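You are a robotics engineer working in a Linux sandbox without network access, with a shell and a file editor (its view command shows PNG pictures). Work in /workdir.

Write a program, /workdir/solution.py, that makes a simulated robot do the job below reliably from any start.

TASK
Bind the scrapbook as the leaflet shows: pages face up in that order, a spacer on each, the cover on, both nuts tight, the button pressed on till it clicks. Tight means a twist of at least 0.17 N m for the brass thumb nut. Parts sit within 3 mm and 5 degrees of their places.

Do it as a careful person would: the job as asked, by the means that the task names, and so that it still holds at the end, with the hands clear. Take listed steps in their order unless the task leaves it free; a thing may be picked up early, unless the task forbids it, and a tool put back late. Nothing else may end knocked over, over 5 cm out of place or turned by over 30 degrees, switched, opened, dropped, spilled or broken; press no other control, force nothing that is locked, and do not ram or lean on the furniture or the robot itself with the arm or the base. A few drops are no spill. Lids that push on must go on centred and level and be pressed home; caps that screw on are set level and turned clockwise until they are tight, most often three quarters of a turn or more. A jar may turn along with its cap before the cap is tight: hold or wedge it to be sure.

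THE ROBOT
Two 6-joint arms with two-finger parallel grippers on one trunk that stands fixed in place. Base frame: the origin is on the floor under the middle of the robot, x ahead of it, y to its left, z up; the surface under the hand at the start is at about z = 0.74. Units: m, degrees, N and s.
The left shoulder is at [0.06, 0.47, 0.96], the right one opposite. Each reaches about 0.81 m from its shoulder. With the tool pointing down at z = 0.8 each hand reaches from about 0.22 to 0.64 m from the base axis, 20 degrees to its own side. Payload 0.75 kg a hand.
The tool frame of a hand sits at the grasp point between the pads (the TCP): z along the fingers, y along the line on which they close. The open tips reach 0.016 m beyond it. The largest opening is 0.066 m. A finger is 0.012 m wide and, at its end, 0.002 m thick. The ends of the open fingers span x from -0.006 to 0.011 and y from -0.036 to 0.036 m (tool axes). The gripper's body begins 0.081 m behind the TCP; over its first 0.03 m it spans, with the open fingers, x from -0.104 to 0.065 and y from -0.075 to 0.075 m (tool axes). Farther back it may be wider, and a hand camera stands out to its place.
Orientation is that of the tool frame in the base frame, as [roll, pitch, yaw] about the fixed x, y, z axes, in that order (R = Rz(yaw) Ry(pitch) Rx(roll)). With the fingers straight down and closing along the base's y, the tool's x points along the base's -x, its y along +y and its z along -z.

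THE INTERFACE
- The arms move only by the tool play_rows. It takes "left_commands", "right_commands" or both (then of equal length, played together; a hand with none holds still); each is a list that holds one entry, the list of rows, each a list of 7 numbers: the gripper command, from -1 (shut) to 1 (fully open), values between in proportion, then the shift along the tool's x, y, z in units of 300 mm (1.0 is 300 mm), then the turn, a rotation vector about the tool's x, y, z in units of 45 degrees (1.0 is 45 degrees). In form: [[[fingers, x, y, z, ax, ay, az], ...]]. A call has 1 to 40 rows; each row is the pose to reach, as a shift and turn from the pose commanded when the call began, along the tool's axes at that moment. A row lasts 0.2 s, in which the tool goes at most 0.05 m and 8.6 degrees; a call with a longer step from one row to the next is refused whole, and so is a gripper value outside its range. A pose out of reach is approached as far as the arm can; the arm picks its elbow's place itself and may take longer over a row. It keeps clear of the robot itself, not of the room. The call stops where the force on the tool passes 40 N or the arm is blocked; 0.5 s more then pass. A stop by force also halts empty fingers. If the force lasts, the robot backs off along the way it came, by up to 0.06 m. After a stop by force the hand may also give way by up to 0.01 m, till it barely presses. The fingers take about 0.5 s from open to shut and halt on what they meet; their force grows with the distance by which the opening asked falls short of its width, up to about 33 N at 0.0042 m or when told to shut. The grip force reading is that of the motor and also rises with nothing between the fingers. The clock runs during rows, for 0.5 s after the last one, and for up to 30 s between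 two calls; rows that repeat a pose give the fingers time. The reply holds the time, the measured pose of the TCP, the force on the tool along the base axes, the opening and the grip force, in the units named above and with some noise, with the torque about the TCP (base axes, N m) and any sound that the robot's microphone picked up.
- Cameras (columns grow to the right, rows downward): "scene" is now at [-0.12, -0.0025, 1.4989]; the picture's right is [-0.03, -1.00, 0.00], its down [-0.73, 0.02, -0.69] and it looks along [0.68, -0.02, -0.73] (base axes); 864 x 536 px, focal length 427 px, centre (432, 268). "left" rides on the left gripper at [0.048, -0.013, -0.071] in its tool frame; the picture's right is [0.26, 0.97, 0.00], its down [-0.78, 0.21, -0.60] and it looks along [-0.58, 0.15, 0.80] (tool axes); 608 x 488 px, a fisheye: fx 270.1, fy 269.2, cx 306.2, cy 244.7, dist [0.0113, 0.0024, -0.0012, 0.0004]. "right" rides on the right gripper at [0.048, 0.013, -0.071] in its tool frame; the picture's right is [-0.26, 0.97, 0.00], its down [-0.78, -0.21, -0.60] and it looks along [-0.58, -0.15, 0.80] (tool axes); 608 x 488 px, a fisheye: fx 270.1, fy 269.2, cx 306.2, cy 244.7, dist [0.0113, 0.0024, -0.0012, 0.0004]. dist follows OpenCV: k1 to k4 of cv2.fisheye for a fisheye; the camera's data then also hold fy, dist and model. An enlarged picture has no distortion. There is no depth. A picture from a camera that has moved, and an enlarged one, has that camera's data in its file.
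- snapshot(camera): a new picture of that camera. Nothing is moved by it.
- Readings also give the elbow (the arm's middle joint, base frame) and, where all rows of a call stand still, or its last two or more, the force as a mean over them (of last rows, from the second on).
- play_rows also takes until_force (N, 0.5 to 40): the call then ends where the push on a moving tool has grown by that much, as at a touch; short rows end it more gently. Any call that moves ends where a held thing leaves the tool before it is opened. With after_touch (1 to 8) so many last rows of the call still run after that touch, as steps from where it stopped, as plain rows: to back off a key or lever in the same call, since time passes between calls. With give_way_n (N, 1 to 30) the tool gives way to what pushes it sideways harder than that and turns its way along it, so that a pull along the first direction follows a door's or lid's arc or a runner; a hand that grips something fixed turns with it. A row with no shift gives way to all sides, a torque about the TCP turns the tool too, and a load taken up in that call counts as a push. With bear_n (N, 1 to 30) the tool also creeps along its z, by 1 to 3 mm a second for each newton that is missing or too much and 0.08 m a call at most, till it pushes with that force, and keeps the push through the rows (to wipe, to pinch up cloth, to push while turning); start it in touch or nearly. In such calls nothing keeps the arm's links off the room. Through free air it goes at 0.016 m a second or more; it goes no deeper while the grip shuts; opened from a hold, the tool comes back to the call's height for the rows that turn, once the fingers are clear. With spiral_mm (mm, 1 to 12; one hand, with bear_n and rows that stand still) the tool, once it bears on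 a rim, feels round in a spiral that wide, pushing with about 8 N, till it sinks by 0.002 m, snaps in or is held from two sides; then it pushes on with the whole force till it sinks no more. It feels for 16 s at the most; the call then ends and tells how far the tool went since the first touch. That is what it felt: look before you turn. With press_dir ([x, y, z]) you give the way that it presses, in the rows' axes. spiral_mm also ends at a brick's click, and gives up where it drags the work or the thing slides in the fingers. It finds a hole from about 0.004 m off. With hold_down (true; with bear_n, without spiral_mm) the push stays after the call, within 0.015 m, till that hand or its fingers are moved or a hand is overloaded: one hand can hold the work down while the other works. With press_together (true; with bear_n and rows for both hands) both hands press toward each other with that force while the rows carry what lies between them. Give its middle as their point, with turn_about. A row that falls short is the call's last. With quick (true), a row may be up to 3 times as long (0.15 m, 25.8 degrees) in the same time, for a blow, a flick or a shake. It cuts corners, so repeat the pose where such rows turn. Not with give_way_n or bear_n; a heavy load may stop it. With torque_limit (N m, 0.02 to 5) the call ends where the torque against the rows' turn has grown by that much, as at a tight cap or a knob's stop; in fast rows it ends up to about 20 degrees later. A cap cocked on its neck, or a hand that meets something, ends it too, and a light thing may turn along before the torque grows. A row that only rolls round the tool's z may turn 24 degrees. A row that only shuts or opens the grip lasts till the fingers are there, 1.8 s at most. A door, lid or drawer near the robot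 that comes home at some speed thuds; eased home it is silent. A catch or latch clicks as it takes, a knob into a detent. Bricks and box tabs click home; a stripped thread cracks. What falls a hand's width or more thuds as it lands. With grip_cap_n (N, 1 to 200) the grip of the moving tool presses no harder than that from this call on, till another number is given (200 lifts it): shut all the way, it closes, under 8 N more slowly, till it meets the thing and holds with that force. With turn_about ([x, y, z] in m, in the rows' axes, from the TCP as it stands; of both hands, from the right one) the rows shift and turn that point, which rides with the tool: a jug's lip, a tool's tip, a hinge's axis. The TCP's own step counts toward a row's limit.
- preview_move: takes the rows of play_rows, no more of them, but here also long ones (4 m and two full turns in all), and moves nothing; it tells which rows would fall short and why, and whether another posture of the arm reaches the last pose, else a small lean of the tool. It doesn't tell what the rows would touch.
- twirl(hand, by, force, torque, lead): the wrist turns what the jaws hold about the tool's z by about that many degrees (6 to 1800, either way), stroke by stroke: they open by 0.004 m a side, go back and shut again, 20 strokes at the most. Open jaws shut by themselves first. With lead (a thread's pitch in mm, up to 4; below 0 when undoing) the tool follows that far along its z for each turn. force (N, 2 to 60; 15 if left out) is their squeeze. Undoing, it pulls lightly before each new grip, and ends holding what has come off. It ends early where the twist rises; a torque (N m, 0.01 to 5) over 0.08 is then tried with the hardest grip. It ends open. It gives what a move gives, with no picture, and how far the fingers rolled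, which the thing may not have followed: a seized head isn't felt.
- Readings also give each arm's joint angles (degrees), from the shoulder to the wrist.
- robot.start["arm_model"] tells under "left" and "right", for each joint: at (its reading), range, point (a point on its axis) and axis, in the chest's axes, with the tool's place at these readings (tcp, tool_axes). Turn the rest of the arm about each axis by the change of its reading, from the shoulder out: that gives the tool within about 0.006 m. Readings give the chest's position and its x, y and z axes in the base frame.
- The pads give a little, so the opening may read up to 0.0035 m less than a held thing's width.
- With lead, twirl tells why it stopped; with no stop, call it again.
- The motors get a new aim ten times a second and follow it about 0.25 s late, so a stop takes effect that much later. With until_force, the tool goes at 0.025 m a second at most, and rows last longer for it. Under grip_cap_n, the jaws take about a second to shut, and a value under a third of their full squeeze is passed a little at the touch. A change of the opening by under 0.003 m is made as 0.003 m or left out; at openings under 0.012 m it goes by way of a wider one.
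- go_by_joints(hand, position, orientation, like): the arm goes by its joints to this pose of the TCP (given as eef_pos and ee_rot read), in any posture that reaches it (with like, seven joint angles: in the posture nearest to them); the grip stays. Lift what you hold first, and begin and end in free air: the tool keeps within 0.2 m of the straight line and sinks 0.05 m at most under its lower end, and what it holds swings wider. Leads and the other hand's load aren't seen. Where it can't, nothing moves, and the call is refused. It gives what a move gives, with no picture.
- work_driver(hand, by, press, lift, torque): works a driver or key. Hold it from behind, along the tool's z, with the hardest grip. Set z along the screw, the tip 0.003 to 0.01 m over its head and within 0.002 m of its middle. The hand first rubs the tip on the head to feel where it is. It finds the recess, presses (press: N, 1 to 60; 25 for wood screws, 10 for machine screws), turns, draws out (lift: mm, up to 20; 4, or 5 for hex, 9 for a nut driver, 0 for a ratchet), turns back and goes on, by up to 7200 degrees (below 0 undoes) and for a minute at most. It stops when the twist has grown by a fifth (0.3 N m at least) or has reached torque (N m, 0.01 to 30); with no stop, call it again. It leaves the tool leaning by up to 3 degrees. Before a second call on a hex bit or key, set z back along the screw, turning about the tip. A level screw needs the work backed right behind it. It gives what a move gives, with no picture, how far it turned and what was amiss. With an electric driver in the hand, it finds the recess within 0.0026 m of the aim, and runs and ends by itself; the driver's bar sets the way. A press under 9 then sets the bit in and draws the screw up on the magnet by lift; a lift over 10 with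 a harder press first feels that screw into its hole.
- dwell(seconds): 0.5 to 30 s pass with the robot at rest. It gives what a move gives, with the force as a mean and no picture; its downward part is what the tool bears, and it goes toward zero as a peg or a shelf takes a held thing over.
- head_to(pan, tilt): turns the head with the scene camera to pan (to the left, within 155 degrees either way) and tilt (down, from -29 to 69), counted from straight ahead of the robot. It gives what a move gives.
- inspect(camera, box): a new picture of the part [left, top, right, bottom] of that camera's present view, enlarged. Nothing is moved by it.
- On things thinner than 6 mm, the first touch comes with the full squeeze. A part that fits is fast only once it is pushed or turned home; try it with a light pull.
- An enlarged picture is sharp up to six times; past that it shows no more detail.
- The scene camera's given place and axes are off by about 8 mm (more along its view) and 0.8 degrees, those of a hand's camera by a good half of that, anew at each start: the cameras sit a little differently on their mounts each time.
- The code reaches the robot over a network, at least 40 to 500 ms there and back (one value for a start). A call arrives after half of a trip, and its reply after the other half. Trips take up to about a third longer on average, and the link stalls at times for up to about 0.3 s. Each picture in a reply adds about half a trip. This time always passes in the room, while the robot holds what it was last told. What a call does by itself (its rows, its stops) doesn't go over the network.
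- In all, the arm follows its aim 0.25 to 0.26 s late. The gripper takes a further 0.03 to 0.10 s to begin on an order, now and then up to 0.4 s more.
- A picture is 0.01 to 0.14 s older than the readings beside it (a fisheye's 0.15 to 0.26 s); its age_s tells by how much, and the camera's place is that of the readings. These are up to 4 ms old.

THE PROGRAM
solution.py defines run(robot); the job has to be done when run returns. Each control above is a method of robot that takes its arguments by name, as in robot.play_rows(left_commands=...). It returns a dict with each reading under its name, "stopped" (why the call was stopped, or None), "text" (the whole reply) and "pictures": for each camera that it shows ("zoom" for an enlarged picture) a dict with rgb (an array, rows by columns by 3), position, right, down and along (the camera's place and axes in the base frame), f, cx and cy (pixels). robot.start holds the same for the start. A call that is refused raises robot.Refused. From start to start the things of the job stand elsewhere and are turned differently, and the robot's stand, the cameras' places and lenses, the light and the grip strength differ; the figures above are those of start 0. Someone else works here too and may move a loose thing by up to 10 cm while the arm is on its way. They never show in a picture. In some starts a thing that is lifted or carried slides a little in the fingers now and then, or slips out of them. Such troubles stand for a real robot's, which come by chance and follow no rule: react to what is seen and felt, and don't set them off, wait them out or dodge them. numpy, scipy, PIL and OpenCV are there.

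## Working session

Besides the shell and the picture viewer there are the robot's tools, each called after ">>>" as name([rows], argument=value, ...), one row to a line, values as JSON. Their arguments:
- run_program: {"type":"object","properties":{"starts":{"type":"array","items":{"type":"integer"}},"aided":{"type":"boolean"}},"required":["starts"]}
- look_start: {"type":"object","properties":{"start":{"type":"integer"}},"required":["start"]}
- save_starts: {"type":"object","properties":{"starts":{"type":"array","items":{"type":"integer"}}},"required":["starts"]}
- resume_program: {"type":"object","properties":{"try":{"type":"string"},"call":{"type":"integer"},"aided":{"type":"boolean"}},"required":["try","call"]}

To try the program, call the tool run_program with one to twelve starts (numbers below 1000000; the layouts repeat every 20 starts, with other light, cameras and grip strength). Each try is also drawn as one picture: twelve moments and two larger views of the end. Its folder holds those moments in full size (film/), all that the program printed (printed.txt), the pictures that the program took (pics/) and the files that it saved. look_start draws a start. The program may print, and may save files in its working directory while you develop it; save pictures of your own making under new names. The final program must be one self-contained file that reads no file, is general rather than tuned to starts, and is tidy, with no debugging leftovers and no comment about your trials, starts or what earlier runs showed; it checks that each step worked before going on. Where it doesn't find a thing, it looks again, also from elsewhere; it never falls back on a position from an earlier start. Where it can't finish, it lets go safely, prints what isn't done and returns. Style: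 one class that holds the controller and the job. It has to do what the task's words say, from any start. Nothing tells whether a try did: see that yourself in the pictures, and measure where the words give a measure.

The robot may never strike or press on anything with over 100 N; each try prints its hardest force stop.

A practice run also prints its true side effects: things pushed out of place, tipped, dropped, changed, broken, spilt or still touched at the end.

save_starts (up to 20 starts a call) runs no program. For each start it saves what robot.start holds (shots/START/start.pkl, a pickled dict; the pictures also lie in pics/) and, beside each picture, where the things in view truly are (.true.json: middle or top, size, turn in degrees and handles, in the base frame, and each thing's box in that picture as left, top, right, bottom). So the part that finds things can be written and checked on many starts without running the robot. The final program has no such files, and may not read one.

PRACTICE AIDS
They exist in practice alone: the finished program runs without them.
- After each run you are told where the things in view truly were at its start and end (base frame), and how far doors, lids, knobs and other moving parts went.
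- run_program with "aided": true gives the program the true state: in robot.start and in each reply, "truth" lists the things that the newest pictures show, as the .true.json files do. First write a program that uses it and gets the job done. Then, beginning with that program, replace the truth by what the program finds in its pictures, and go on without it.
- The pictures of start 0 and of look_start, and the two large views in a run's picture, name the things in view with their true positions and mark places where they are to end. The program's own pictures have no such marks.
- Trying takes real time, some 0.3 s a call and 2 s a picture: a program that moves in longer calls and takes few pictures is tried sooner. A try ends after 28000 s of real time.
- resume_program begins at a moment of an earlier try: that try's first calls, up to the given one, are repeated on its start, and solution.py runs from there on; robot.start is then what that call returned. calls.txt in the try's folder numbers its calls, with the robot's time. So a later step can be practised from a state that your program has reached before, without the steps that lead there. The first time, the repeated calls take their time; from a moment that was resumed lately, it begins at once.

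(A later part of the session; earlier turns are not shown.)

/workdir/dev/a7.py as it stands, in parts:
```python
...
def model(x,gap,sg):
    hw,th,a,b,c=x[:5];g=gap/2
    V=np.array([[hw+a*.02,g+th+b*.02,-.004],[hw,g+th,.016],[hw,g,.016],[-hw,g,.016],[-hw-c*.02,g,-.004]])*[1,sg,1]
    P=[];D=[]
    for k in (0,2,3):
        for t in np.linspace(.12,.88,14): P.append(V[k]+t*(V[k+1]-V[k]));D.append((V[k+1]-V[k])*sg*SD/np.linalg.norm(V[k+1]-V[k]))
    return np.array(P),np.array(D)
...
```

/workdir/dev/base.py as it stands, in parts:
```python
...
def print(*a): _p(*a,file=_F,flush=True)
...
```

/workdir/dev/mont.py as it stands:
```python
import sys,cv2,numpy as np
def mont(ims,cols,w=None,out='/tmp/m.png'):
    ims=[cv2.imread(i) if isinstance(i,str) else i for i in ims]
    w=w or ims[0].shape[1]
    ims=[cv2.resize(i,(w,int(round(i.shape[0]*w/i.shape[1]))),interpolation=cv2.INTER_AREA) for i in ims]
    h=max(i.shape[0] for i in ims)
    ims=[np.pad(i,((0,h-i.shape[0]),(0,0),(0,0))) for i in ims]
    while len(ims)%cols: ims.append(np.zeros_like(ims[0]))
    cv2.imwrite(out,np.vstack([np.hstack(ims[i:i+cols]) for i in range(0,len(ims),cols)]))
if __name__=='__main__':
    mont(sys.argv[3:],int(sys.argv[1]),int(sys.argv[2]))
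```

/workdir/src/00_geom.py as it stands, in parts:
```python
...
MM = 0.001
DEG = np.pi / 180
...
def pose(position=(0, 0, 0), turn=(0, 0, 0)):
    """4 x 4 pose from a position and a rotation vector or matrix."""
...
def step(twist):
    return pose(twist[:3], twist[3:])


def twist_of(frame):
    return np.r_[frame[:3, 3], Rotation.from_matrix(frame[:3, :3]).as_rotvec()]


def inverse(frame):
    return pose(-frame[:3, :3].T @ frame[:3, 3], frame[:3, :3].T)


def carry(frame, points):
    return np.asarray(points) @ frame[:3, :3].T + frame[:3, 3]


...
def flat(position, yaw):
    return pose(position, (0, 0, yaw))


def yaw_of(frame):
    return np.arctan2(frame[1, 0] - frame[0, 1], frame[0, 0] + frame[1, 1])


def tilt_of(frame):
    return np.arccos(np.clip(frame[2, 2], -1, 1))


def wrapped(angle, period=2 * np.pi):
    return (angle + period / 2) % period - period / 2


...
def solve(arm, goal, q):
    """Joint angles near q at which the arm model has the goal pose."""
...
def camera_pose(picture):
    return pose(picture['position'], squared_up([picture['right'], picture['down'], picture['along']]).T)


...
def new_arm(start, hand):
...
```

View /tmp/m.png

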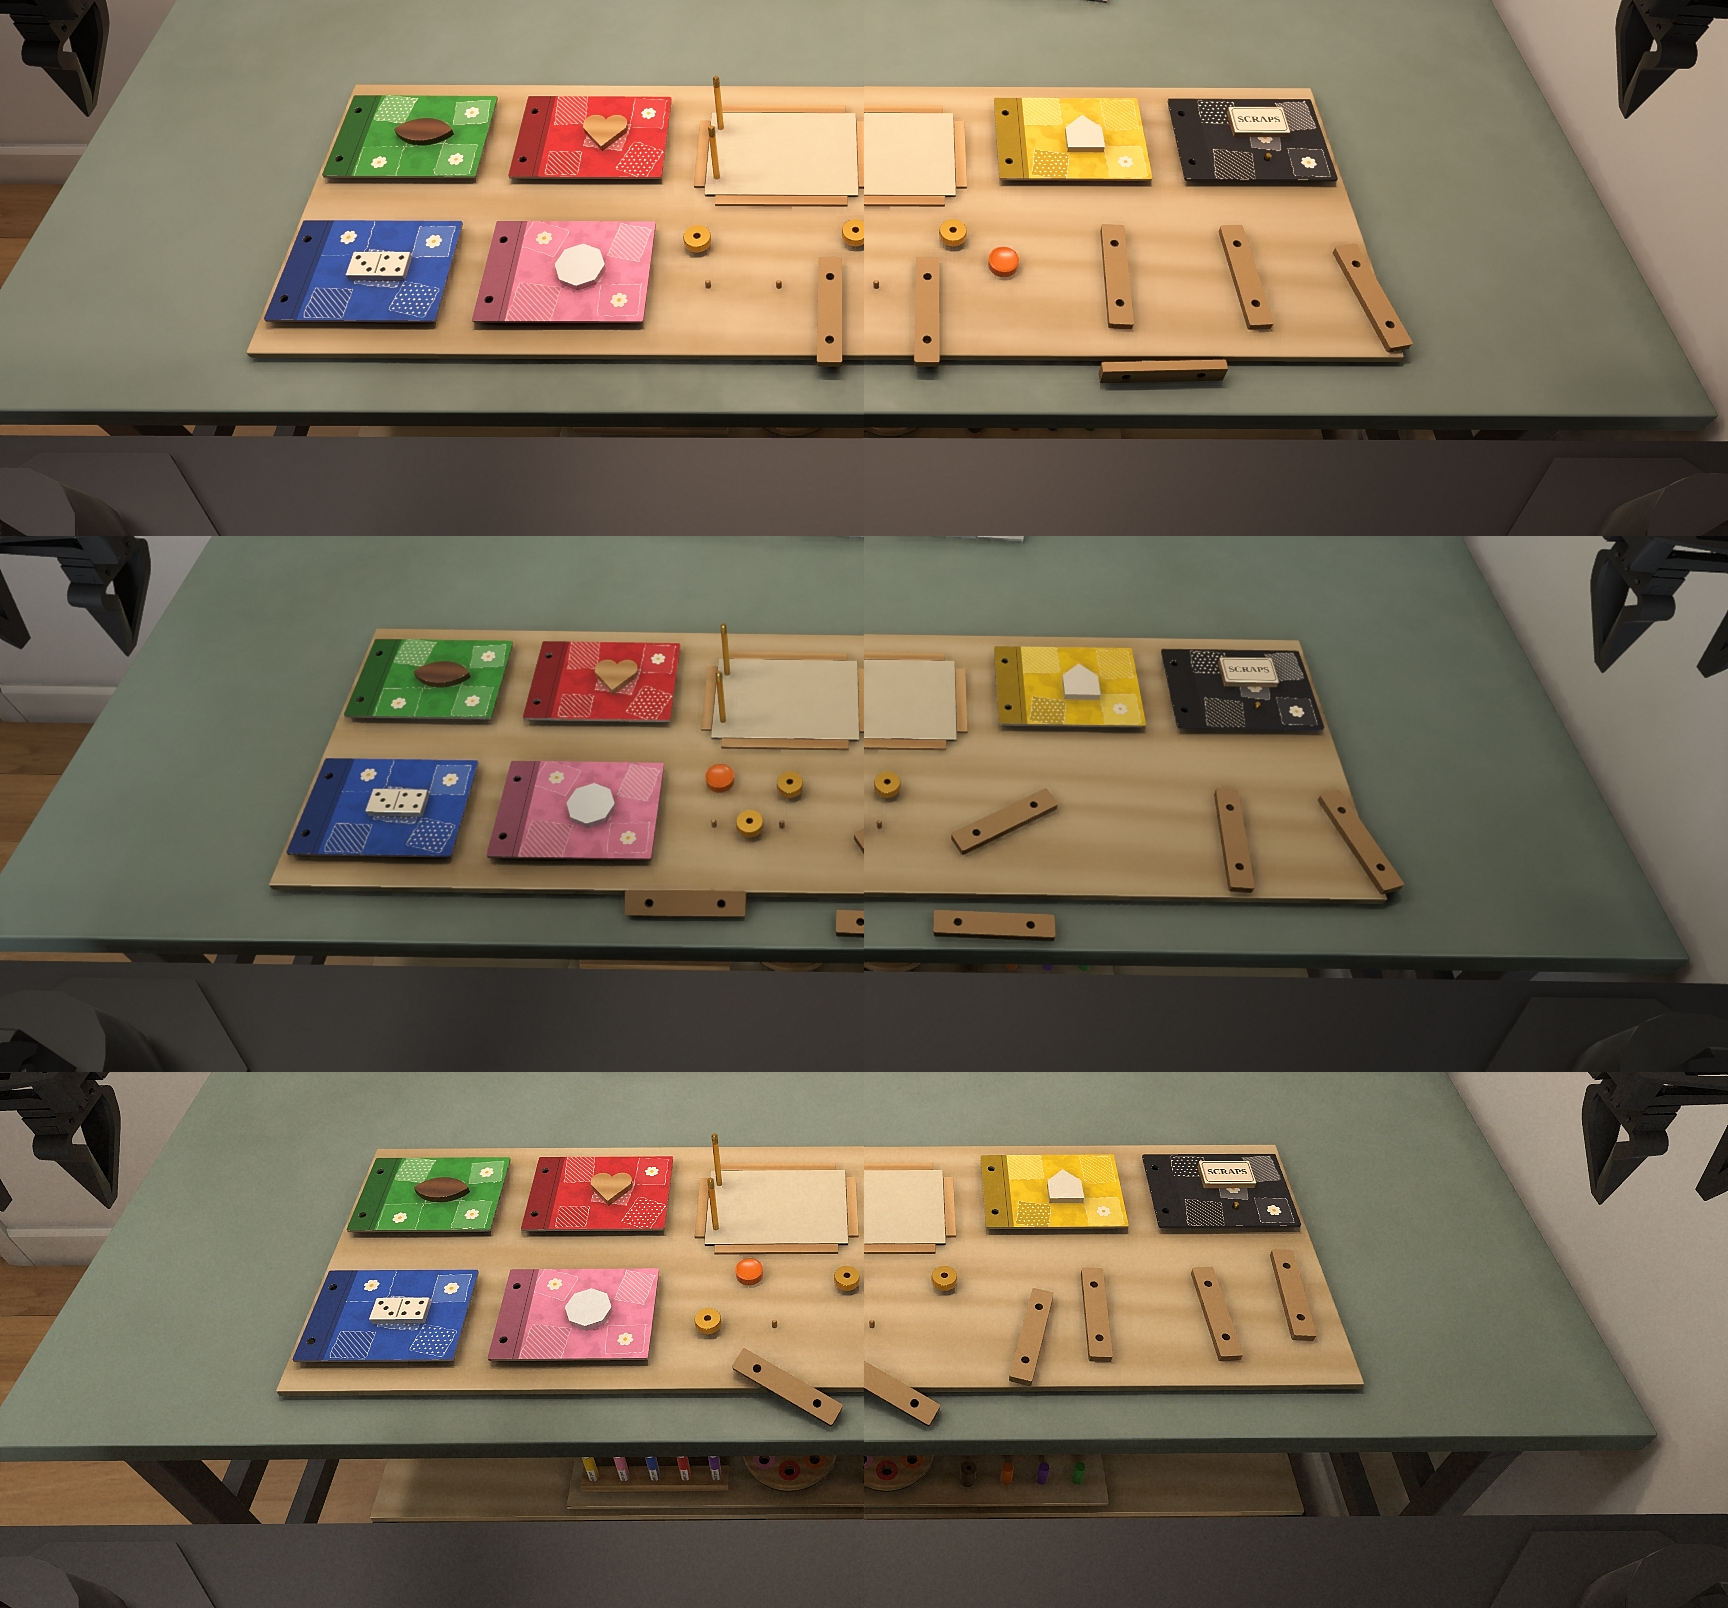

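```bash
cd /workdir && cat > src/10_edges.py <<'E'


# ---------------------------------------------------------------- pictures

def new_view(picture, frame, rgb=None):
    """A picture with its lens and its camera's pose. `clear` marks the pixels that show the work."""
    rgb = picture['rgb'] if rgb is None else rgb
    smooth = cv2.GaussianBlur(rgb.astype(np.float32), (0, 0), 0.6)
    clear = np.zeros(rgb.shape[:2], np.uint8)
    clear[3:-3, 3:-3] = 1
    return Record(frame=frame, rgb=smooth, colour=smooth @ CONTRAST, clear=clear, dist=picture.get('dist'),
                  focal=np.array([picture['f'], picture.get('fy', picture['f'])]),
                  centre=np.array([picture['cx'], picture['cy']]) - 0.5)


def project(view, points):
    local = carry(inverse(view.frame), points)
    if view.dist is None:
        return local[:, :2] / np.maximum(local[:, 2:], 1e-3) * view.focal + view.centre
    radius = np.hypot(local[:, 0], local[:, 1]) + 1e-9
    angle = np.arctan2(radius, local[:, 2])
    bent = angle * np.polyval([*view.dist[::-1], 1], angle ** 2)
    return local[:, :2] * (bent / radius)[:, None] * view.focal + view.centre


def sample(image, pixels, mode=cv2.INTER_LINEAR):
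    pixels = np.asarray(pixels, np.float32)
    return cv2.remap(image, pixels[..., 0], pixels[..., 1], mode)


def shown(view, points):
    """Which of the points lie in a clear part of the picture."""
    return sample(view.clear, project(view, points)[:, None], cv2.INTER_NEAREST)[:, 0] > 0


def hide(view, corners):
    """Marks what lies behind the convex body with these corners as not clear."""
    if view.dist is not None:
        parts = np.linspace(0, 1, 9)[:, None, None]
        corners = (corners * parts + np.roll(corners, 1, axis=0) * (1 - parts)).reshape(-1, 3)
    cv2.fillConvexPoly(view.clear, cv2.convexHull(np.rint(project(view, corners)).astype(np.int32)), 0)


def hide_fingers(view, tool, gap):
    rows, columns = np.indices(view.clear.shape)
    view.clear[np.hypot(columns - view.centre[0], rows - view.centre[1]) > 296] = 0
    for side in (-1, 1):
        slices = [[(x, side * (gap / 2 + y), TIP - height) for x, y in
                   [(back, -0.001), (front, -0.001), (front, thick), (back, thick)]]
                  for height, back, front, thick in FINGER]
        for lower, upper in zip(slices, slices[1:]):
            for part in np.linspace(0, 0.75, 4):
                ends = [np.array(lower) * (1 - k) + np.array(upper) * k for k in (part, part + 0.25)]
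                hide(view, carry(tool, np.vstack(ends)))


def tinted(rgb, tint):
    """Where the colours have the tint: hue, hue tolerance, saturation range and brightness range."""
    hue, spread, saturation, brightness = tint
    h, s, v = np.moveaxis(cv2.cvtColor(rgb, cv2.COLOR_RGB2HSV), -1, 0)
    return ((np.abs(wrapped(h - hue, 360)) <= spread) & (s >= saturation[0]) & (s <= saturation[1])
            & (v >= brightness[0]) & (v <= brightness[1]))


# ---------------------------------------------------------------- edge models
# A model has a row for each point on an edge: the point, the edge's direction, the normals of the
# two faces that meet there and, for the outline of a round side, its offset from the axis.

def edge(start, end, face, other, spacing, bulge=0.0):
    start, end = np.array(start, float), np.array(end, float)
    length = np.linalg.norm(end - start)
    count = max(1, round(length / spacing))
    return np.array([[*(start + (end - start) * (k + 0.5) / count), *(end - start) / length, *face, *other, bulge]
                     for k in range(count)])


def prism(corners, bottom, top, spacing, foot=True):
    """The edges of an upright prism whose corners run anticlockwise."""
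    edges = []
    for a, b in zip(corners, np.roll(corners, -1, axis=0)):
        side = np.r_[b[1] - a[1], a[0] - b[0], 0] / np.linalg.norm(np.subtract(b, a))
        edges.append(edge((*a, top), (*b, top), side, (0, 0, 1), spacing))
        if foot:
            edges.append(edge((*a, bottom), (*b, bottom), side, (0, 0, -1), 2 * spacing))
    return np.vstack(edges)


def oblong(length, width, x=0.0, y=0.0):
    return np.array([(1, 1), (-1, 1), (-1, -1), (1, -1)]) * (length / 2, width / 2) + (x, y)


def circle(radius, count, x=0.0, y=0.0):
    angles = np.arange(count) * 2 * np.pi / count
    return radius * np.c_[np.cos(angles), np.sin(angles)] + (x, y)


def rim(radius, centre, count=16, up=1, outer=False):
    """A round edge in a level face: of a hole or, if outer, of a round side."""
    return np.array([[*(np.r_[x, y, 0] * radius + centre), -y, x, 0, 0, 0, up, *((x, y, 0) if outer else (0, 0, up)), 0]
                     for x, y in circle(1, count)])


def rod(radius, x, y, bottom, top, spacing):
    return np.vstack([edge((x, y, bottom), (x, y, top), (0, 0, 0), (0, 0, 0), spacing, side * radius)
                      for side in (-1, 1)])


def placed(model, frame):
    turned = (model[:, :12].reshape(-1, 4, 3) @ frame[:3, :3].T).reshape(-1, 12)
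    turned[:, :3] += frame[:3, 3]
    return np.c_[turned, model[:, 12]]


def visible_edges(view, model, at):
    """Points (in the model's frame) of the edges in sight, and the normals to them in the picture."""
    sight = carry(inverse(at), view.frame[:3, 3]) - model[:, :3]
    sight /= np.linalg.norm(sight, axis=1)[:, None]
    across = np.cross(model[:, 3:6], sight)
    slant = np.linalg.norm(across, axis=1)
    points = model[:, :3] + across * (model[:, 12] / (slant + 1e-9))[:, None]
    facing = (np.einsum('nfk,nk->nf', model[:, 6:12].reshape(-1, 2, 3), sight) > 0.02).any(axis=1)
    seen = (facing | (model[:, 12] != 0)) & (slant > 0.1) & shown(view, carry(at, points))
    points = points[seen]
    along = project(view, carry(at, points + 1e-4 * model[seen, 3:6])) - project(view, carry(at, points))
    along /= np.linalg.norm(along, axis=1)[:, None]
    return points, np.c_[along[:, 1], -along[:, 0]]


def edges_near(view, pixels, normals, reach):
    """Offsets along the normals and strengths of the strongest edges within reach of each pixel."""
    offsets = np.arange(-reach - 1, reach + 1.1, 0.5 if reach < 8 else 1.0)
    lines = pixels[:, None] + offsets[:, None] * normals[:, None]
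    along = np.c_[-normals[:, 1], normals[:, 0]][:, None]
    change = sum(sample(view.colour, lines + k * along + 0.6 * normals[:, None])
                 - sample(view.colour, lines + k * along - 0.6 * normals[:, None]) for k in (-1.3, 0, 1.3))
    slope = np.linalg.norm(change, axis=2) / 3.6 * sample(view.clear, lines, cv2.INTER_NEAREST)
    before, here, after = slope[:, :-2], slope[:, 1:-1], slope[:, 2:]
    peaks = np.where((here > before) & (here >= after) & (before > 0) & (after > 0), here, 0)
    exact = offsets[1:-1] + (offsets[1] - offsets[0]) * (after - before) / (2 * (2 * here - before - after) + 1e-6)
    best = np.argsort(-peaks, axis=1)[:, :3 + reach // 5]
    strength = np.take_along_axis(peaks, best, axis=1)
    return np.take_along_axis(exact, best, axis=1), strength ** 2 / (strength ** 2 + FAINT ** 2)


def fit(view, model, guess, spread, tries=40):
    """The pose near the guess at which the model's edges lie on edges of the picture.

    The spread is the guess's uncertainty: six deviations in the model's frame or a matrix of such twists.
    The result has the pose, the share of the edges that were found, their number and the information on the pose.
    """
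    basis = np.diag(spread) if np.ndim(spread) == 1 else np.asarray(spread)
    state = np.zeros(basis.shape[1])
    for stage in range(3):
        at = guess @ step(basis @ state)
        points, normals = visible_edges(view, model, at)
        if len(points) < 12:
            return Record(at=guess, share=0.0, count=0, information=np.zeros((6, 6)))
        pixels = project(view, carry(at, points))
        slopes = np.array([((project(view, carry(at @ step(1e-4 * unit), points)) - pixels) * normals).sum(axis=1)
                           for unit in np.eye(6)]).T / 1e-4
        jacobian = slopes @ basis
        wide = np.percentile(np.linalg.norm(jacobian, axis=1), 80)
        reach = int(np.clip(2.5 * wide, 4, 60)) if stage == 0 else 4
        offsets, strengths = edges_near(view, pixels, normals, reach)
        offsets += (jacobian @ state)[:, None]
        states = np.random.default_rng(0).normal(size=(tries if stage == 0 else 1, len(state)))
        states[0] = state
        weight = min(0.5, 60 / len(points))
        for blur in np.r_[np.geomspace(max(reach / 6, 1.0), 0.6, 9), 0.6, 0.6]:
            misses = offsets - (states @ jacobian.T)[..., None]
            pulls = strengths * np.exp(-0.5 * np.minimum((misses / blur) ** 2, 50))
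            found = pulls.sum(axis=2)
            trust = weight / blur ** 2 / (found + 0.15)
            curvature = (jacobian.T * (trust * found)[:, None]) @ jacobian + np.eye(len(state))
            pull = (trust * (pulls * misses).sum(axis=2)) @ jacobian - states
            states += np.linalg.solve(curvature, pull[..., None])[..., 0]
        best = np.argmax(weight * np.log(found + 0.15).sum(axis=1) - 0.5 * (states ** 2).sum(axis=1))
        state = states[best]
    hits = ((np.abs(misses[best]) < 1.0) & (strengths > 0.3)).any(axis=1)
    return Record(at=guess @ step(basis @ state), share=hits.mean(), count=int(hits.sum()),
                  information=(slopes.T * (trust * found)[best]) @ slopes)
E
cat > src/05_parts.py <<'E'


# ---------------------------------------------------------------- the robot and the kit

TIP = 0.016
# Slices of a finger, with a margin: height over the tip, back and front (tool x), thickness.
FINGER = [(-0.002, -0.003, 0.011, 0.004), (0.040, -0.009, 0.020, 0.021), (0.050, -0.012, 0.023, 0.045),
          (0.080, -0.030, 0.028, 0.050)]
# Edges are sought in brightness and two colour differences; weaker ones than FAINT count little.
CONTRAST = np.array([[0.35, 0.9, 0.0], [0.45, -0.9, 0.7], [0.2, 0.0, -0.7]], np.float32)
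FAINT = 4.0
E
cat > dev/lib.py <<'E'
import glob,pickle,sys,time
sys.path.insert(0,'/workdir/dev')
for f in sorted(glob.glob('/workdir/src/*.py')): exec(compile(open(f).read(),f,'exec'))
from mont import mont
np.set_printoptions(precision=2,suppress=True,linewidth=170)
def draw(view,items,scale=1,box=None,mask=False):
    im=np.ascontiguousarray(view.rgb[...,::-1].astype(np.uint8))
    if mask: im[view.clear==0]=im[view.clear==0]//2+np.array([90,0,0],np.uint8)
    x0,y0=0,0
    if box is not None: x0,y0=max(0,int(box[0])),max(0,int(box[1]));im=im[y0:int(box[3]),x0:int(box[2])]
    im=cv2.resize(im,None,fx=scale,fy=scale,interpolation=cv2.INTER_CUBIC)
    for m,at in items:
        p,n=visible_edges(view,m,at)
        if len(p)==0: continue
        for u in (project(view,carry(at,p))-(x0,y0)+.5)*scale-.5: cv2.circle(im,tuple(np.rint(u*16).astype(int).tolist()),14,(255,255,0),-1,cv2.LINE_AA,4)
    return im
def truth_of(tr,name): return [t for t in tr if name in t['name']]
E
cat > dev/v0.py <<'E'
exec(open('dev/lib.py').read())
d=pickle.load(open('runs/014_start45/log.pkl','rb'));L=d['log']
o=[]
for i in (4,15):
    p=L[i]['pic'];arm=new_arm(d['start'],L[i]['cam']);v=new_view(p,camera_pose(p));hide_fingers(v,v.frame@inverse(arm.mount),.066)
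    o.append(draw(v,[],mask=True))
im=L[11]['pic']['rgb'][...,::-1];o.append(cv2.resize(im[100:240,200:375],None,fx=3.5,fy=3.5,interpolation=cv2.INTER_CUBIC))
mont(o,3,608)
d=pickle.load(open('runs/006_start0/log.pkl','rb'));print(type(d),[ (k,type(v)) for k,v in d.items()] if isinstance(d,dict) else len(d))
E
rm -f /tmp/m.png; python3 dev/v0.py
```

```text
<class 'list'> 220
```

View /tmp/m.png

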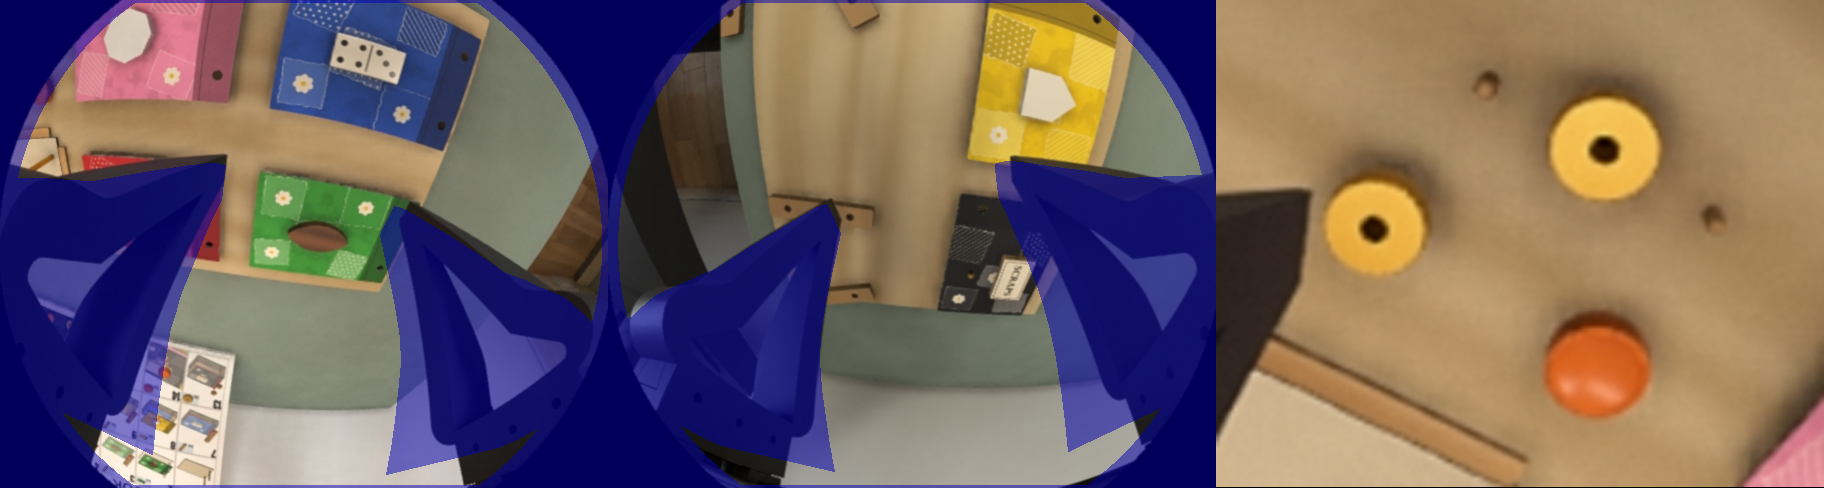

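```bash
cd /workdir && python3 - <<'E'
import re
p='src/10_edges.py';s=open(p).read()
old=s[s.index("def hide_fingers"):s.index("def tinted")]
new='''def hide_fingers(view, tool, gap):
    """Marks the fingers, whatever is dark right beside them and the lens's dark corners as not clear."""
    for side in (-1, 1):
        slices = np.array([[(x, side * (gap / 2 + y), TIP - height)
                            for x, y in [(back, 0), (front, 0), (front, thick), (back, thick)]]
                           for height, back, front, thick in FINGER])
        for lower, upper in zip(slices, slices[1:]):
            for part in np.linspace(0, 0.75, 4):
                hide(view, carry(tool, np.vstack([lower * (1 - k) + upper * k for k in (part, part + 0.25)])))
    beside = cv2.erode(view.clear, disc(14)) == 0
    beside[:20] = False
    view.clear[beside & (view.rgb.max(axis=2) < 60)] = 0
    rows, columns = np.indices(view.clear.shape)
    view.clear[np.hypot(columns - view.centre[0], rows - view.centre[1]) > 299] = 0
    view.clear = cv2.erode(view.clear, disc(2))


def disc(radius):
    return cv2.getStructuringElement(cv2.MORPH_ELLIPSE, (2 * radius + 1, 2 * radius + 1))


'''
open(p,'w').write(s.replace(old,new))
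E
cat > src/05_parts.py <<'E'


# ---------------------------------------------------------------- the robot and the kit

TIP = 0.016
# Slices of a finger: height over the tip, back and front (tool x), thickness.
FINGER = [(0.0, -0.001, 0.009, 0.002), (0.040, -0.006, 0.018, 0.018), (0.050, -0.007, 0.021, 0.042),
          (0.080, -0.012, 0.026, 0.048)]
# Edges are sought in brightness and two colour differences; weaker ones than FAINT count little.
CONTRAST = np.array([[0.35, 0.9, 0.0], [0.45, -0.9, 0.7], [0.2, 0.0, -0.7]], np.float32)
FAINT = 4.0

# Heights are counted from the project board, whose top is set to BOARD_TOP.
BOARD_TOP = 0.751
BOARD = (0.30, 0.86, 0.011)
TABLE_TOP = BOARD_TOP - BOARD[2]
SHEET = (0.140, 0.100, 0.003)
SPACER = (0.100, 0.020, 0.008)
NUT = (0.024, 0.013)
BUTTON = (0.026, 0.010)
RISER = 0.007
# In a sheet's frame, x runs from the spine to the fore edge and the origin is in the middle of its face.
SPINE = -0.060
HOLE_OFFSET = 0.030
POST_TOP = 0.071
STUD = (0.011, -0.0253, 0.007)

# Tints: hue, its tolerance, range of saturation, range of brightness.
TINTS = {'green': (120, 35, (0.35, 1), (30, 255)), 'red': (358, 9, (0.6, 1), (50, 255)),
         'blue': (225, 25, (0.45, 1), (30, 255)), 'yellow': (47, 8, (0.65, 1), (70, 255)),
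         'pink': (338, 16, (0.3, 0.75), (70, 255)), 'cover': (0, 180, (0, 0.6), (0, 70)),
         'board': (36, 14, (0.25, 0.7), (70, 255)), 'spacer': (28, 12, (0.4, 0.85), (40, 255)),
         'nut': (39, 9, (0.66, 1), (70, 255)), 'button': (16, 9, (0.72, 1), (90, 255))}
PAGES = ('green', 'red', 'blue', 'yellow', 'pink')
SHEETS = (*PAGES, 'cover')
E
cat > src/15_find.py <<'E'


def sheet_model():
    holes = [rim(0.0038, (SPINE, y, 0)) for y in (-HOLE_OFFSET, HOLE_OFFSET)]
    return np.vstack([prism(oblong(*SHEET[:2]), -SHEET[2], 0, 0.004), *holes])


def spacer_model():
    half = SPACER[2] / 2
    holes = [rim(0.00375, (x, 0, up * half), up=up) for x in (-HOLE_OFFSET, HOLE_OFFSET) for up in (-1, 1)]
    body = prism(oblong(*SPACER[:2]), -half, half, 0.003, foot=False)
    return np.vstack([body, placed(body, pose(turn=(np.pi, 0, 0))), *holes])


def round_model(size, hole=None):
    radius, height = size[0] / 2, size[1]
    edges = [rim(radius, (0, 0, 0), 32, outer=True), rim(radius, (0, 0, -height), 20, up=-1, outer=True),
             rod(radius, 0, 0, -height, 0, 0.003)]
    return np.vstack(edges + ([rim(hole / 2, (0, 0, 0))] if hole else []))


def posts_model(bare_from):
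    """The posts above that height, in the back cover's frame."""
    return np.vstack([rod(0.003, SPINE, y, bare_from, POST_TOP - 0.003, 0.0015) for y in (-HOLE_OFFSET, HOLE_OFFSET)])


MODELS = {**dict.fromkeys(SHEETS, sheet_model()), 'spacer': spacer_model(), 'nut': round_model(NUT, 0.0066),
          'button': round_model(BUTTON), 'board': prism(oblong(*BOARD[:2]), -BOARD[2], 0, 0.008)}


# ---------------------------------------------------------------- finding things in the scene picture

AREA = ((0.15, 0.75), (-0.72, 0.72))


def spread_of(level, height, tilt, yaw):
    return np.array([level * MM, level * MM, height * MM, tilt * DEG, tilt * DEG, yaw * DEG])


def plan_of(view, height):
    """The work area at that height as seen from above: a pixel to the millimetre, rows along x."""
    x, y = np.meshgrid(np.arange(*AREA[0], MM), np.arange(*AREA[1], MM), indexing='ij')
    pixels = project(view, np.c_[x.ravel(), y.ravel(), np.full(x.size, height)])
    return sample(view.rgb, pixels.reshape(*x.shape, 2))


def patches(mask, least, most, close=0, trim=0):
    """Middle, yaw of the long side and area (mm2) of each patch of a plan's mask, the largest first."""
    mask = cv2.morphologyEx(mask.astype(np.uint8), cv2.MORPH_CLOSE, disc(close))
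    cv2.drawContours(mask, cv2.findContours(mask, cv2.RETR_EXTERNAL, cv2.CHAIN_APPROX_SIMPLE)[0], -1, 1, -1)
    mask = cv2.morphologyEx(mask, cv2.MORPH_OPEN, disc(trim))
    found = []
    for contour in cv2.findContours(mask, cv2.RETR_EXTERNAL, cv2.CHAIN_APPROX_SIMPLE)[0]:
        (row, column), (length, width), angle = cv2.minAreaRect(contour[:, 0, ::-1].copy())
        area = cv2.contourArea(contour) + cv2.arcLength(contour, True) / 2
        if least <= area <= most:
            found.append(Record(middle=np.array([row * MM + AREA[0][0], column * MM + AREA[1][0]]), area=area,
                                yaw=(angle + 90 * (width > length)) * DEG))
    return sorted(found, key=lambda patch: -patch.area)


def best_fit(view, model, guesses, spread):
    fits = [fit(view, model, guess, spread) for guess in guesses]
    return max(fits, key=lambda found: found.share, default=Record(share=0.0))


def find_board(view):
    mask = tinted(plan_of(view, BOARD_TOP), TINTS['board'])
    guesses = [flat((*patch.middle, BOARD_TOP), wrapped(patch.yaw - np.pi / 2, np.pi))
               for patch in patches(mask, 120000, 400000, close=8, trim=14)]
    found = best_fit(view, MODELS['board'], guesses, spread_of(12, 10, 0.8, 1.2))
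    return found.at if found.share > 0.5 else None


def find_sheet(view, plan, name):
    guesses = [flat((*patch.middle, BOARD_TOP + RISER + SHEET[2]), patch.yaw + half)
               for patch in patches(tinted(plan, TINTS[name]), 7000, 20000, close=3, trim=6) for half in (0, np.pi)]
    found = best_fit(view, MODELS[name], guesses, spread_of(4, 2, 1.5, 3))
    return found.at if found.share > 0.55 else None


def holes_in(plan):
    """Middles of the small spots of a plan that are much darker than what lies round them."""
    bright = plan.max(axis=2)
    around = cv2.morphologyEx(bright, cv2.MORPH_CLOSE, disc(7))
    return [patch.middle for patch in patches(bright < 0.45 * around, 8, 110)]


def tint_share(view, points, name):
    return tinted(sample(view.rgb, project(view, points)[:, None]), TINTS[name]).mean()


def moved_to_height(view, point, height):
    """The point at that height on the line of sight through the given one."""
    eye = view.frame[:3, 3]
    return eye + (point - eye) * (height - eye[2]) / (point[2] - eye[2])


def find_spacers(view, plan, height):
    """The spacers, flat, tilted or on edge, found by their pairs of holes."""
    holes = [np.r_[hole, height] for hole in holes_in(plan)]
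    fits = []
    for index, one in enumerate(holes):
        for other in holes[:index]:
            strip = one + np.linspace(0.15, 0.85, 15)[:, None] * (other - one)
            if abs(np.linalg.norm(one - other) - 2 * HOLE_OFFSET) > 0.005 or tint_share(view, strip, 'spacer') < 0.7:
                continue
            guesses = []
            for roll, top in ((0, BOARD_TOP + SPACER[2]), (0, TABLE_TOP + SPACER[2]), (35, BOARD_TOP + 0.002),
                              (-35, BOARD_TOP + 0.002), (90, BOARD_TOP), (-90, BOARD_TOP)):
                face = flat(moved_to_height(view, (one + other) / 2, top), np.arctan2(*(one - other)[1::-1]))
                guess = face @ pose(turn=(roll * DEG, 0, 0)) @ pose((0, 0, -SPACER[2] / 2))
                if guess[:3, 2] @ (view.frame[:3, 3] - guess[:3, 3]) > 0.2:
                    guesses.append(guess)
            fits.append(best_fit(view, MODELS['spacer'], guesses, np.r_[np.full(3, 0.002), 6 * DEG, 8 * DEG, 2 * DEG]))
    return distinct(fits, 0.6, 0.015)


def find_round(view, plan, height, name):
    size = NUT if name == 'nut' else BUTTON
    fits = [fit(view, MODELS[name], pose(moved_to_height(view, np.r_[patch.middle, height], BOARD_TOP + size[1] / 2))
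                @ pose((0, 0, size[1] / 2)), spread_of(3, 0.5, 1, 0))
            for patch in patches(tinted(plan, TINTS[name]), 300, 1200, close=1, trim=4)]
    return distinct(fits, 0.5, 0.015)


def distinct(fits, least, apart):
    kept = []
    for found in sorted(fits, key=lambda found: -found.share):
        if found.share > least and all(np.linalg.norm(found.at[:3, 3] - at[:3, 3]) > apart for at in kept):
            kept.append(found.at)
    return kept
E
cat > dev/v1.py <<'E'
exec(open('dev/lib.py').read())
def mosaic(pics):
    f=pics[0]['f'];ox=[-p['cx'] for p in pics];oy=[-p['cy'] for p in pics];x0,y0=min(ox),min(oy)
    W=int(max(o-x0+p['rgb'].shape[1] for o,p in zip(ox,pics)))+1;H=int(max(o-y0+p['rgb'].shape[0] for o,p in zip(oy,pics)))+1
    c=np.zeros((H,W,3),np.uint8)
    for p,a,b in zip(pics,ox,oy):
        a,b=round(a-x0),round(b-y0);c[b:b+p['rgb'].shape[0],a:a+p['rgb'].shape[1]]=p['rgb']
    return new_view(dict(pics[0],cx=-x0,cy=-y0),camera_pose(pics[0]),c)
def survey(L):
    v=mosaic([L[1]['pic'],L[2]['pic']]);b=find_board(v)
    lev=flat((*b[:2,3],BOARD_TOP),yaw_of(b));v.frame=lev@inverse(b)@v.frame
    return v,lev
if __name__=='__main__':
  o=[]
  for s in map(int,sys.argv[1:]):
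    d=pickle.load(open(f'runs/014_start{s}/log.pkl','rb'));L=d['log'];tr=L[0]['truth'];t0=time.time()
    v,lev=survey(L);tb=truth_of(tr,'board')[0];G=flat((*tb['centre'][:2],BOARD_TOP),0)@inverse(lev);v.frame=G@v.frame;lev=G@lev
    plan=plan_of(v,.76);items=[(MODELS['board'],lev)];print(s,'G',twist_of(G)*1e3)
    er=[]
    for n in SHEETS:
        at=find_sheet(v,plan,n)
        if at is None: print('  no',n);continue
        t=truth_of(tr,'front cover' if n=='cover' else n)[0];items.append((MODELS[n],at));er.append([*(at[:2,3]-t['centre'][:2])*1e3,(at[2,3]-.761)*1e3,wrapped(yaw_of(at)-t['yaw']*DEG)/DEG,tilt_of(at)/DEG])
    print('  sheets mean',np.mean(er,0),'max',np.abs(er).max(0))
    for n,ats,tn in (('spacer',find_spacers(v,plan,.76),'spacer'),('nut',find_round(v,plan,.76,'nut'),'nut'),('button',find_round(v,plan,.76,'button'),'button')):
        T=truth_of(tr,tn);print('  ',n,len(ats),len(T),end=' ')
        for at in ats:
            t=min(T,key=lambda t:np.linalg.norm(at[:3,3]-t['centre']));items.append((MODELS[n],at));print(np.round((at[:3,3]-t['centre'])*1e3,1),round(tilt_of(at)/DEG),t['tilt'],end='; ')
        print()
    print('  t',round(time.time()-t0,1));o.append(draw(v,items,1.5,(220,60,1450,440)))
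  mont(o[:4],1)
E
rm -f /tmp/m.png; python3 dev/v1.py 40 45 57 55 43 44 47 49 52 58
```

```text
Traceback (most recent call last):
  File "/workdir/dev/v1.py", line 17, in <module>
    v,lev=survey(L);tb=truth_of(tr,'board')[0];G=flat((*tb['centre'][:2],BOARD_TOP),0)@inverse(lev);v.frame=G@v.frame;lev=G@lev
                       ~~~~~~~~~~~~~~~~~~~~^^^
IndexError: list index out of range
```

```bash
cd /workdir && python3 - <<'E'
import pickle
d=pickle.load(open('runs/014_start40/log.pkl','rb'))
for i in (0,1,2): print([t['name'] for t in d['log'][i]['truth']])
print([t['name'] for t in d['start']['truth']])
E
```

```text
['green leaf page', 'spacer strip', 'red heart page', 'spacer strip', 'blue domino page', 'spacer strip', 'yellow house page', 'spacer strip', 'pink tile page', 'spacer strip', 'black front cover', 'brass thumb nut', 'brass thumb nut', 'orange cover button']
['green leaf page', 'spacer strip', 'red heart page', 'spacer strip', 'blue domino page', 'spacer strip', 'yellow house page', 'spacer strip', 'pink tile page', 'spacer strip', 'black front cover', 'brass thumb nut', 'brass thumb nut', 'orange cover button']
['green leaf page', 'spacer strip', 'red heart page', 'spacer strip', 'blue domino page', 'spacer strip', 'yellow house page', 'spacer strip', 'pink tile page', 'spacer strip', 'black front cover', 'brass thumb nut', 'brass thumb nut', 'orange cover button']
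['green leaf page', 'spacer strip', 'red heart page', 'spacer strip', 'blue domino page', 'spacer strip', 'yellow house page', 'spacer strip', 'pink tile page', 'spacer strip', 'black front cover', 'brass thumb nut', 'brass thumb nut', 'orange cover button', 'glue book project board', 'back cover with posts']
```

```bash
cd /workdir && sed -i "s/tb=truth_of(tr,'board')\[0\]/tb=truth_of(d['start']['truth'],'board')[0]/" dev/v1.py && rm -f /tmp/m.png; python3 dev/v1.py 40 45 57 55 43 44 47 49 52 58
```

```text
40 G [-19.45  -7.47   0.     0.     0.     3.41]
  sheets mean [-1.82 -4.05  3.8   0.06  0.68] max [2.75 7.09 5.39 0.32 1.01]
   spacer 5 5 [-107.   436.5   -4.6] 113 0; [ 0.1 -6.   0.4] 1 0; [ 0.3 -7.9  0.4] 1 0; [ 0.3 -9.3  0.3] 1 0; [  4.5 -14.2  -7.1] 4 0; 
   nut 2 2 [ 0.9 -3.9  6.9] 1 0; [ 1.  -6.2  6.9] 1 0; 
   button 1 1 [ 0.5 -6.8  5. ] 0 0; 
  t 1.0
45 G [-9.75 -3.13  0.    0.    0.    9.  ]
  sheets mean [ 0.15  0.38  0.41 -0.07  0.4 ] max [1.11 0.94 1.98 0.22 0.56]
   spacer 5 5 [-0.1 -0.1 -0.2] 2 180; [ 0.2 -0.5 -0.1] 1 0; [ 1.3  0.6 -3.1] 25 36; [  6.7  -4.7 -10.4] 2 0; [ 0.1 -0.9  0. ] 1 0; 
   nut 2 2 [-0.  -0.1  6.9] 1 0; [0.  0.3 6.9] 1 0; 
   button 1 1 [0.1 0.2 5. ] 0 0; 
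  t 0.8
57 G [  7.86  -3.59   0.     0.     0.   -10.3 ]
  sheets mean [-0.04  0.48  0.64 -0.12  0.31] max [1.57 1.03 2.45 0.23 0.43]
   spacer 5 5 [-0.3 -0.3 -0.4] 24 19; [ 0.2 -0.9 -0.1] 0 0; [ 0.3 -0.3 -0.2] 2 0; [ 0.1 -0.5  0. ] 1 0; [  8.3  -6.2 -10.6] 2 0; 
   nut 2 2 [0.3 0.3 6.9] 1 0; [ 0.3 -0.5  6.9] 1 0; 
   button 1 1 [0.1 0.2 5. ] 0 0; 
  t 1.0
55 G [ 2.6  -4.18  0.    0.    0.   -3.41]
  no cover
  sheets mean [ 0.27  0.42  0.43 -0.06  0.29] max [0.93 1.   1.   0.1  0.47]
   spacer 5 5 [ 0.1 -0.3  0.2] 1 0; [ 0.1 -0.2  0.1] 1 0; [ 0.3 -0.7 -0.2] 2 0; [ 0.2 -0.8 -0. ] 0 0; [-4.   2.7  6.9] 26 34; 
   nut 2 2 [0.4 0.2 6.9] 2 0; [0.4 0.5 6.9] 2 0; 
   button 1 1 [ 0.1 -0.2  5. ] 0 0; 
  t 1.1
43 G [31.25  1.25  0.    0.    0.   -3.7 ]
  no cover
  sheets mean [ 0.17  0.48  0.53 -0.01  0.26] max [0.55 0.86 1.08 0.07 0.36]
   spacer 5 5 [ 0.1 -0.3  0.3] 0 0; [ 0.1 -0.2  0.1] 1 0; [ 0.1 -0.4  0.1] 1 0; [ 0.2 -0.9  0.2] 1 0; [-0.4 -0.4  0.6] 0 0; 
   nut 2 2 [0.2 0.  6.9] 1 0; [0.2 0.1 6.9] 1 0; 
   button 1 1 [-0.   0.5  4.9] 0 0; 
  t 1.0
44 G [-14.62   3.43   0.     0.     0.    12.7 ]
  sheets mean [ 1.75  3.07 -1.74 -0.19  0.62] max [2.58 4.24 3.3  0.28 0.75]
   spacer 5 5 [-0.   3.  -0.2] 0 0; [  7.7  -0.3 -10.6] 2 0; [ 0.2  3.9 -0.3] 0 0; [  7.    1.8 -10.4] 2 0; [ 0.8  4.  -1. ] 1 0; 
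   nut 2 2 [-0.1  3.3  6.9] 2 0; [-0.1  2.9  6.9] 1 0; 
   button 1 1 [-0.3  3.   5. ] 0 0; 
  t 1.0
47 G [ 5.46 -1.99  0.    0.    0.    0.57]
  sheets mean [ 0.06  0.32  0.57 -0.04  0.36] max [0.93 0.85 1.76 0.28 0.5 ]
   spacer 6 5 [-0.1 -0.5  0.3] 1 0; [ 0.2 -0.8 -0. ] 1 0; [ 0.5 -0.9 -0.1] 4 0; [ 0.3 -0.6  0.1] 1 0; [ 0.3 -0.9 -0.1] 0 0; [ 25.  161.1  -4.5] 28 0; 
   nut 2 2 [ 0.3 -0.4  6.9] 1 0; [0.3 0.2 6.9] 1 0; 
   button 1 1 [0.6 0.4 4. ] 0 0; 
  t 1.1
49 G [-1.49  2.16  0.    0.    0.    0.45]
  no yellow
  sheets mean [-0.31  0.46  1.   -0.1   0.3 ] max [0.92 0.93 1.78 0.4  0.47]
   spacer 6 5 [ 0.  -0.8  0. ] 1 0; [-0.  -0.5  0.3] 1 0; [ 1.2 -1.5 -0.9] 1 0; [ 0.1 -0.7  0.1] 1 0; [  7.4  -6.8 -10.6] 3 0; [122.4 184.8  -1.1] 44 0; 
   nut 3 2 [ 0.4 -0.5  6.9] 2 0; [ 0.5 -0.1  6.9] 2 0; [ 95.4 -94.2   7. ] 0 0; 
   button 1 1 [ 0.1 -0.3  5. ] 0 0; 
  t 0.9
52 G [2.93 8.62 0.   0.   0.   3.89]
  sheets mean [-0.04  0.31  0.79 -0.06  0.32] max [0.88 0.75 2.   0.28 0.43]
   spacer 5 5 [-0.  -0.2  0.1] 1 0; [ 0.1 -0.4  0.1] 0 0; [-0.2 -0.3  0.3] 1 0; [ 0.2 -0.7 -0. ] 0 0; [ 0.1 -0.8  0.2] 1 0; 
   nut 2 2 [0.3 0.3 6.9] 2 0; [0.2 0.2 6.9] 2 0; 
   button 1 1 [ 0.2 -0.3  5. ] 0 0; 
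  t 1.3
58 G [-13.97  -2.73   0.     0.     0.    -0.92]
  sheets mean [-0.01  0.35  0.76 -0.05  0.34] max [1.02 1.03 2.21 0.23 0.44]
   spacer 5 5 [-4.5 -0.2  8.6] 4 180; [ 0.2 -0.8 -0.1] 1 0; [ 0.1 -0.7 -0. ] 1 0; [-0.4 -0.8  0.4] 0 0; [-0.1 -0.8  0.2] 1 0; 
   nut 2 2 [-0.  -0.2  6.9] 1 0; [0.3 0.2 6.9] 1 0; 
   button 1 1 [ 0.1 -0.4  5. ] 0 0; 
  t 1.1
```

```bash
cd /workdir && rm -f /tmp/m.png; python3 dev/v1.py 40 44 49 43 >/dev/null
```

```text
(no output)
```

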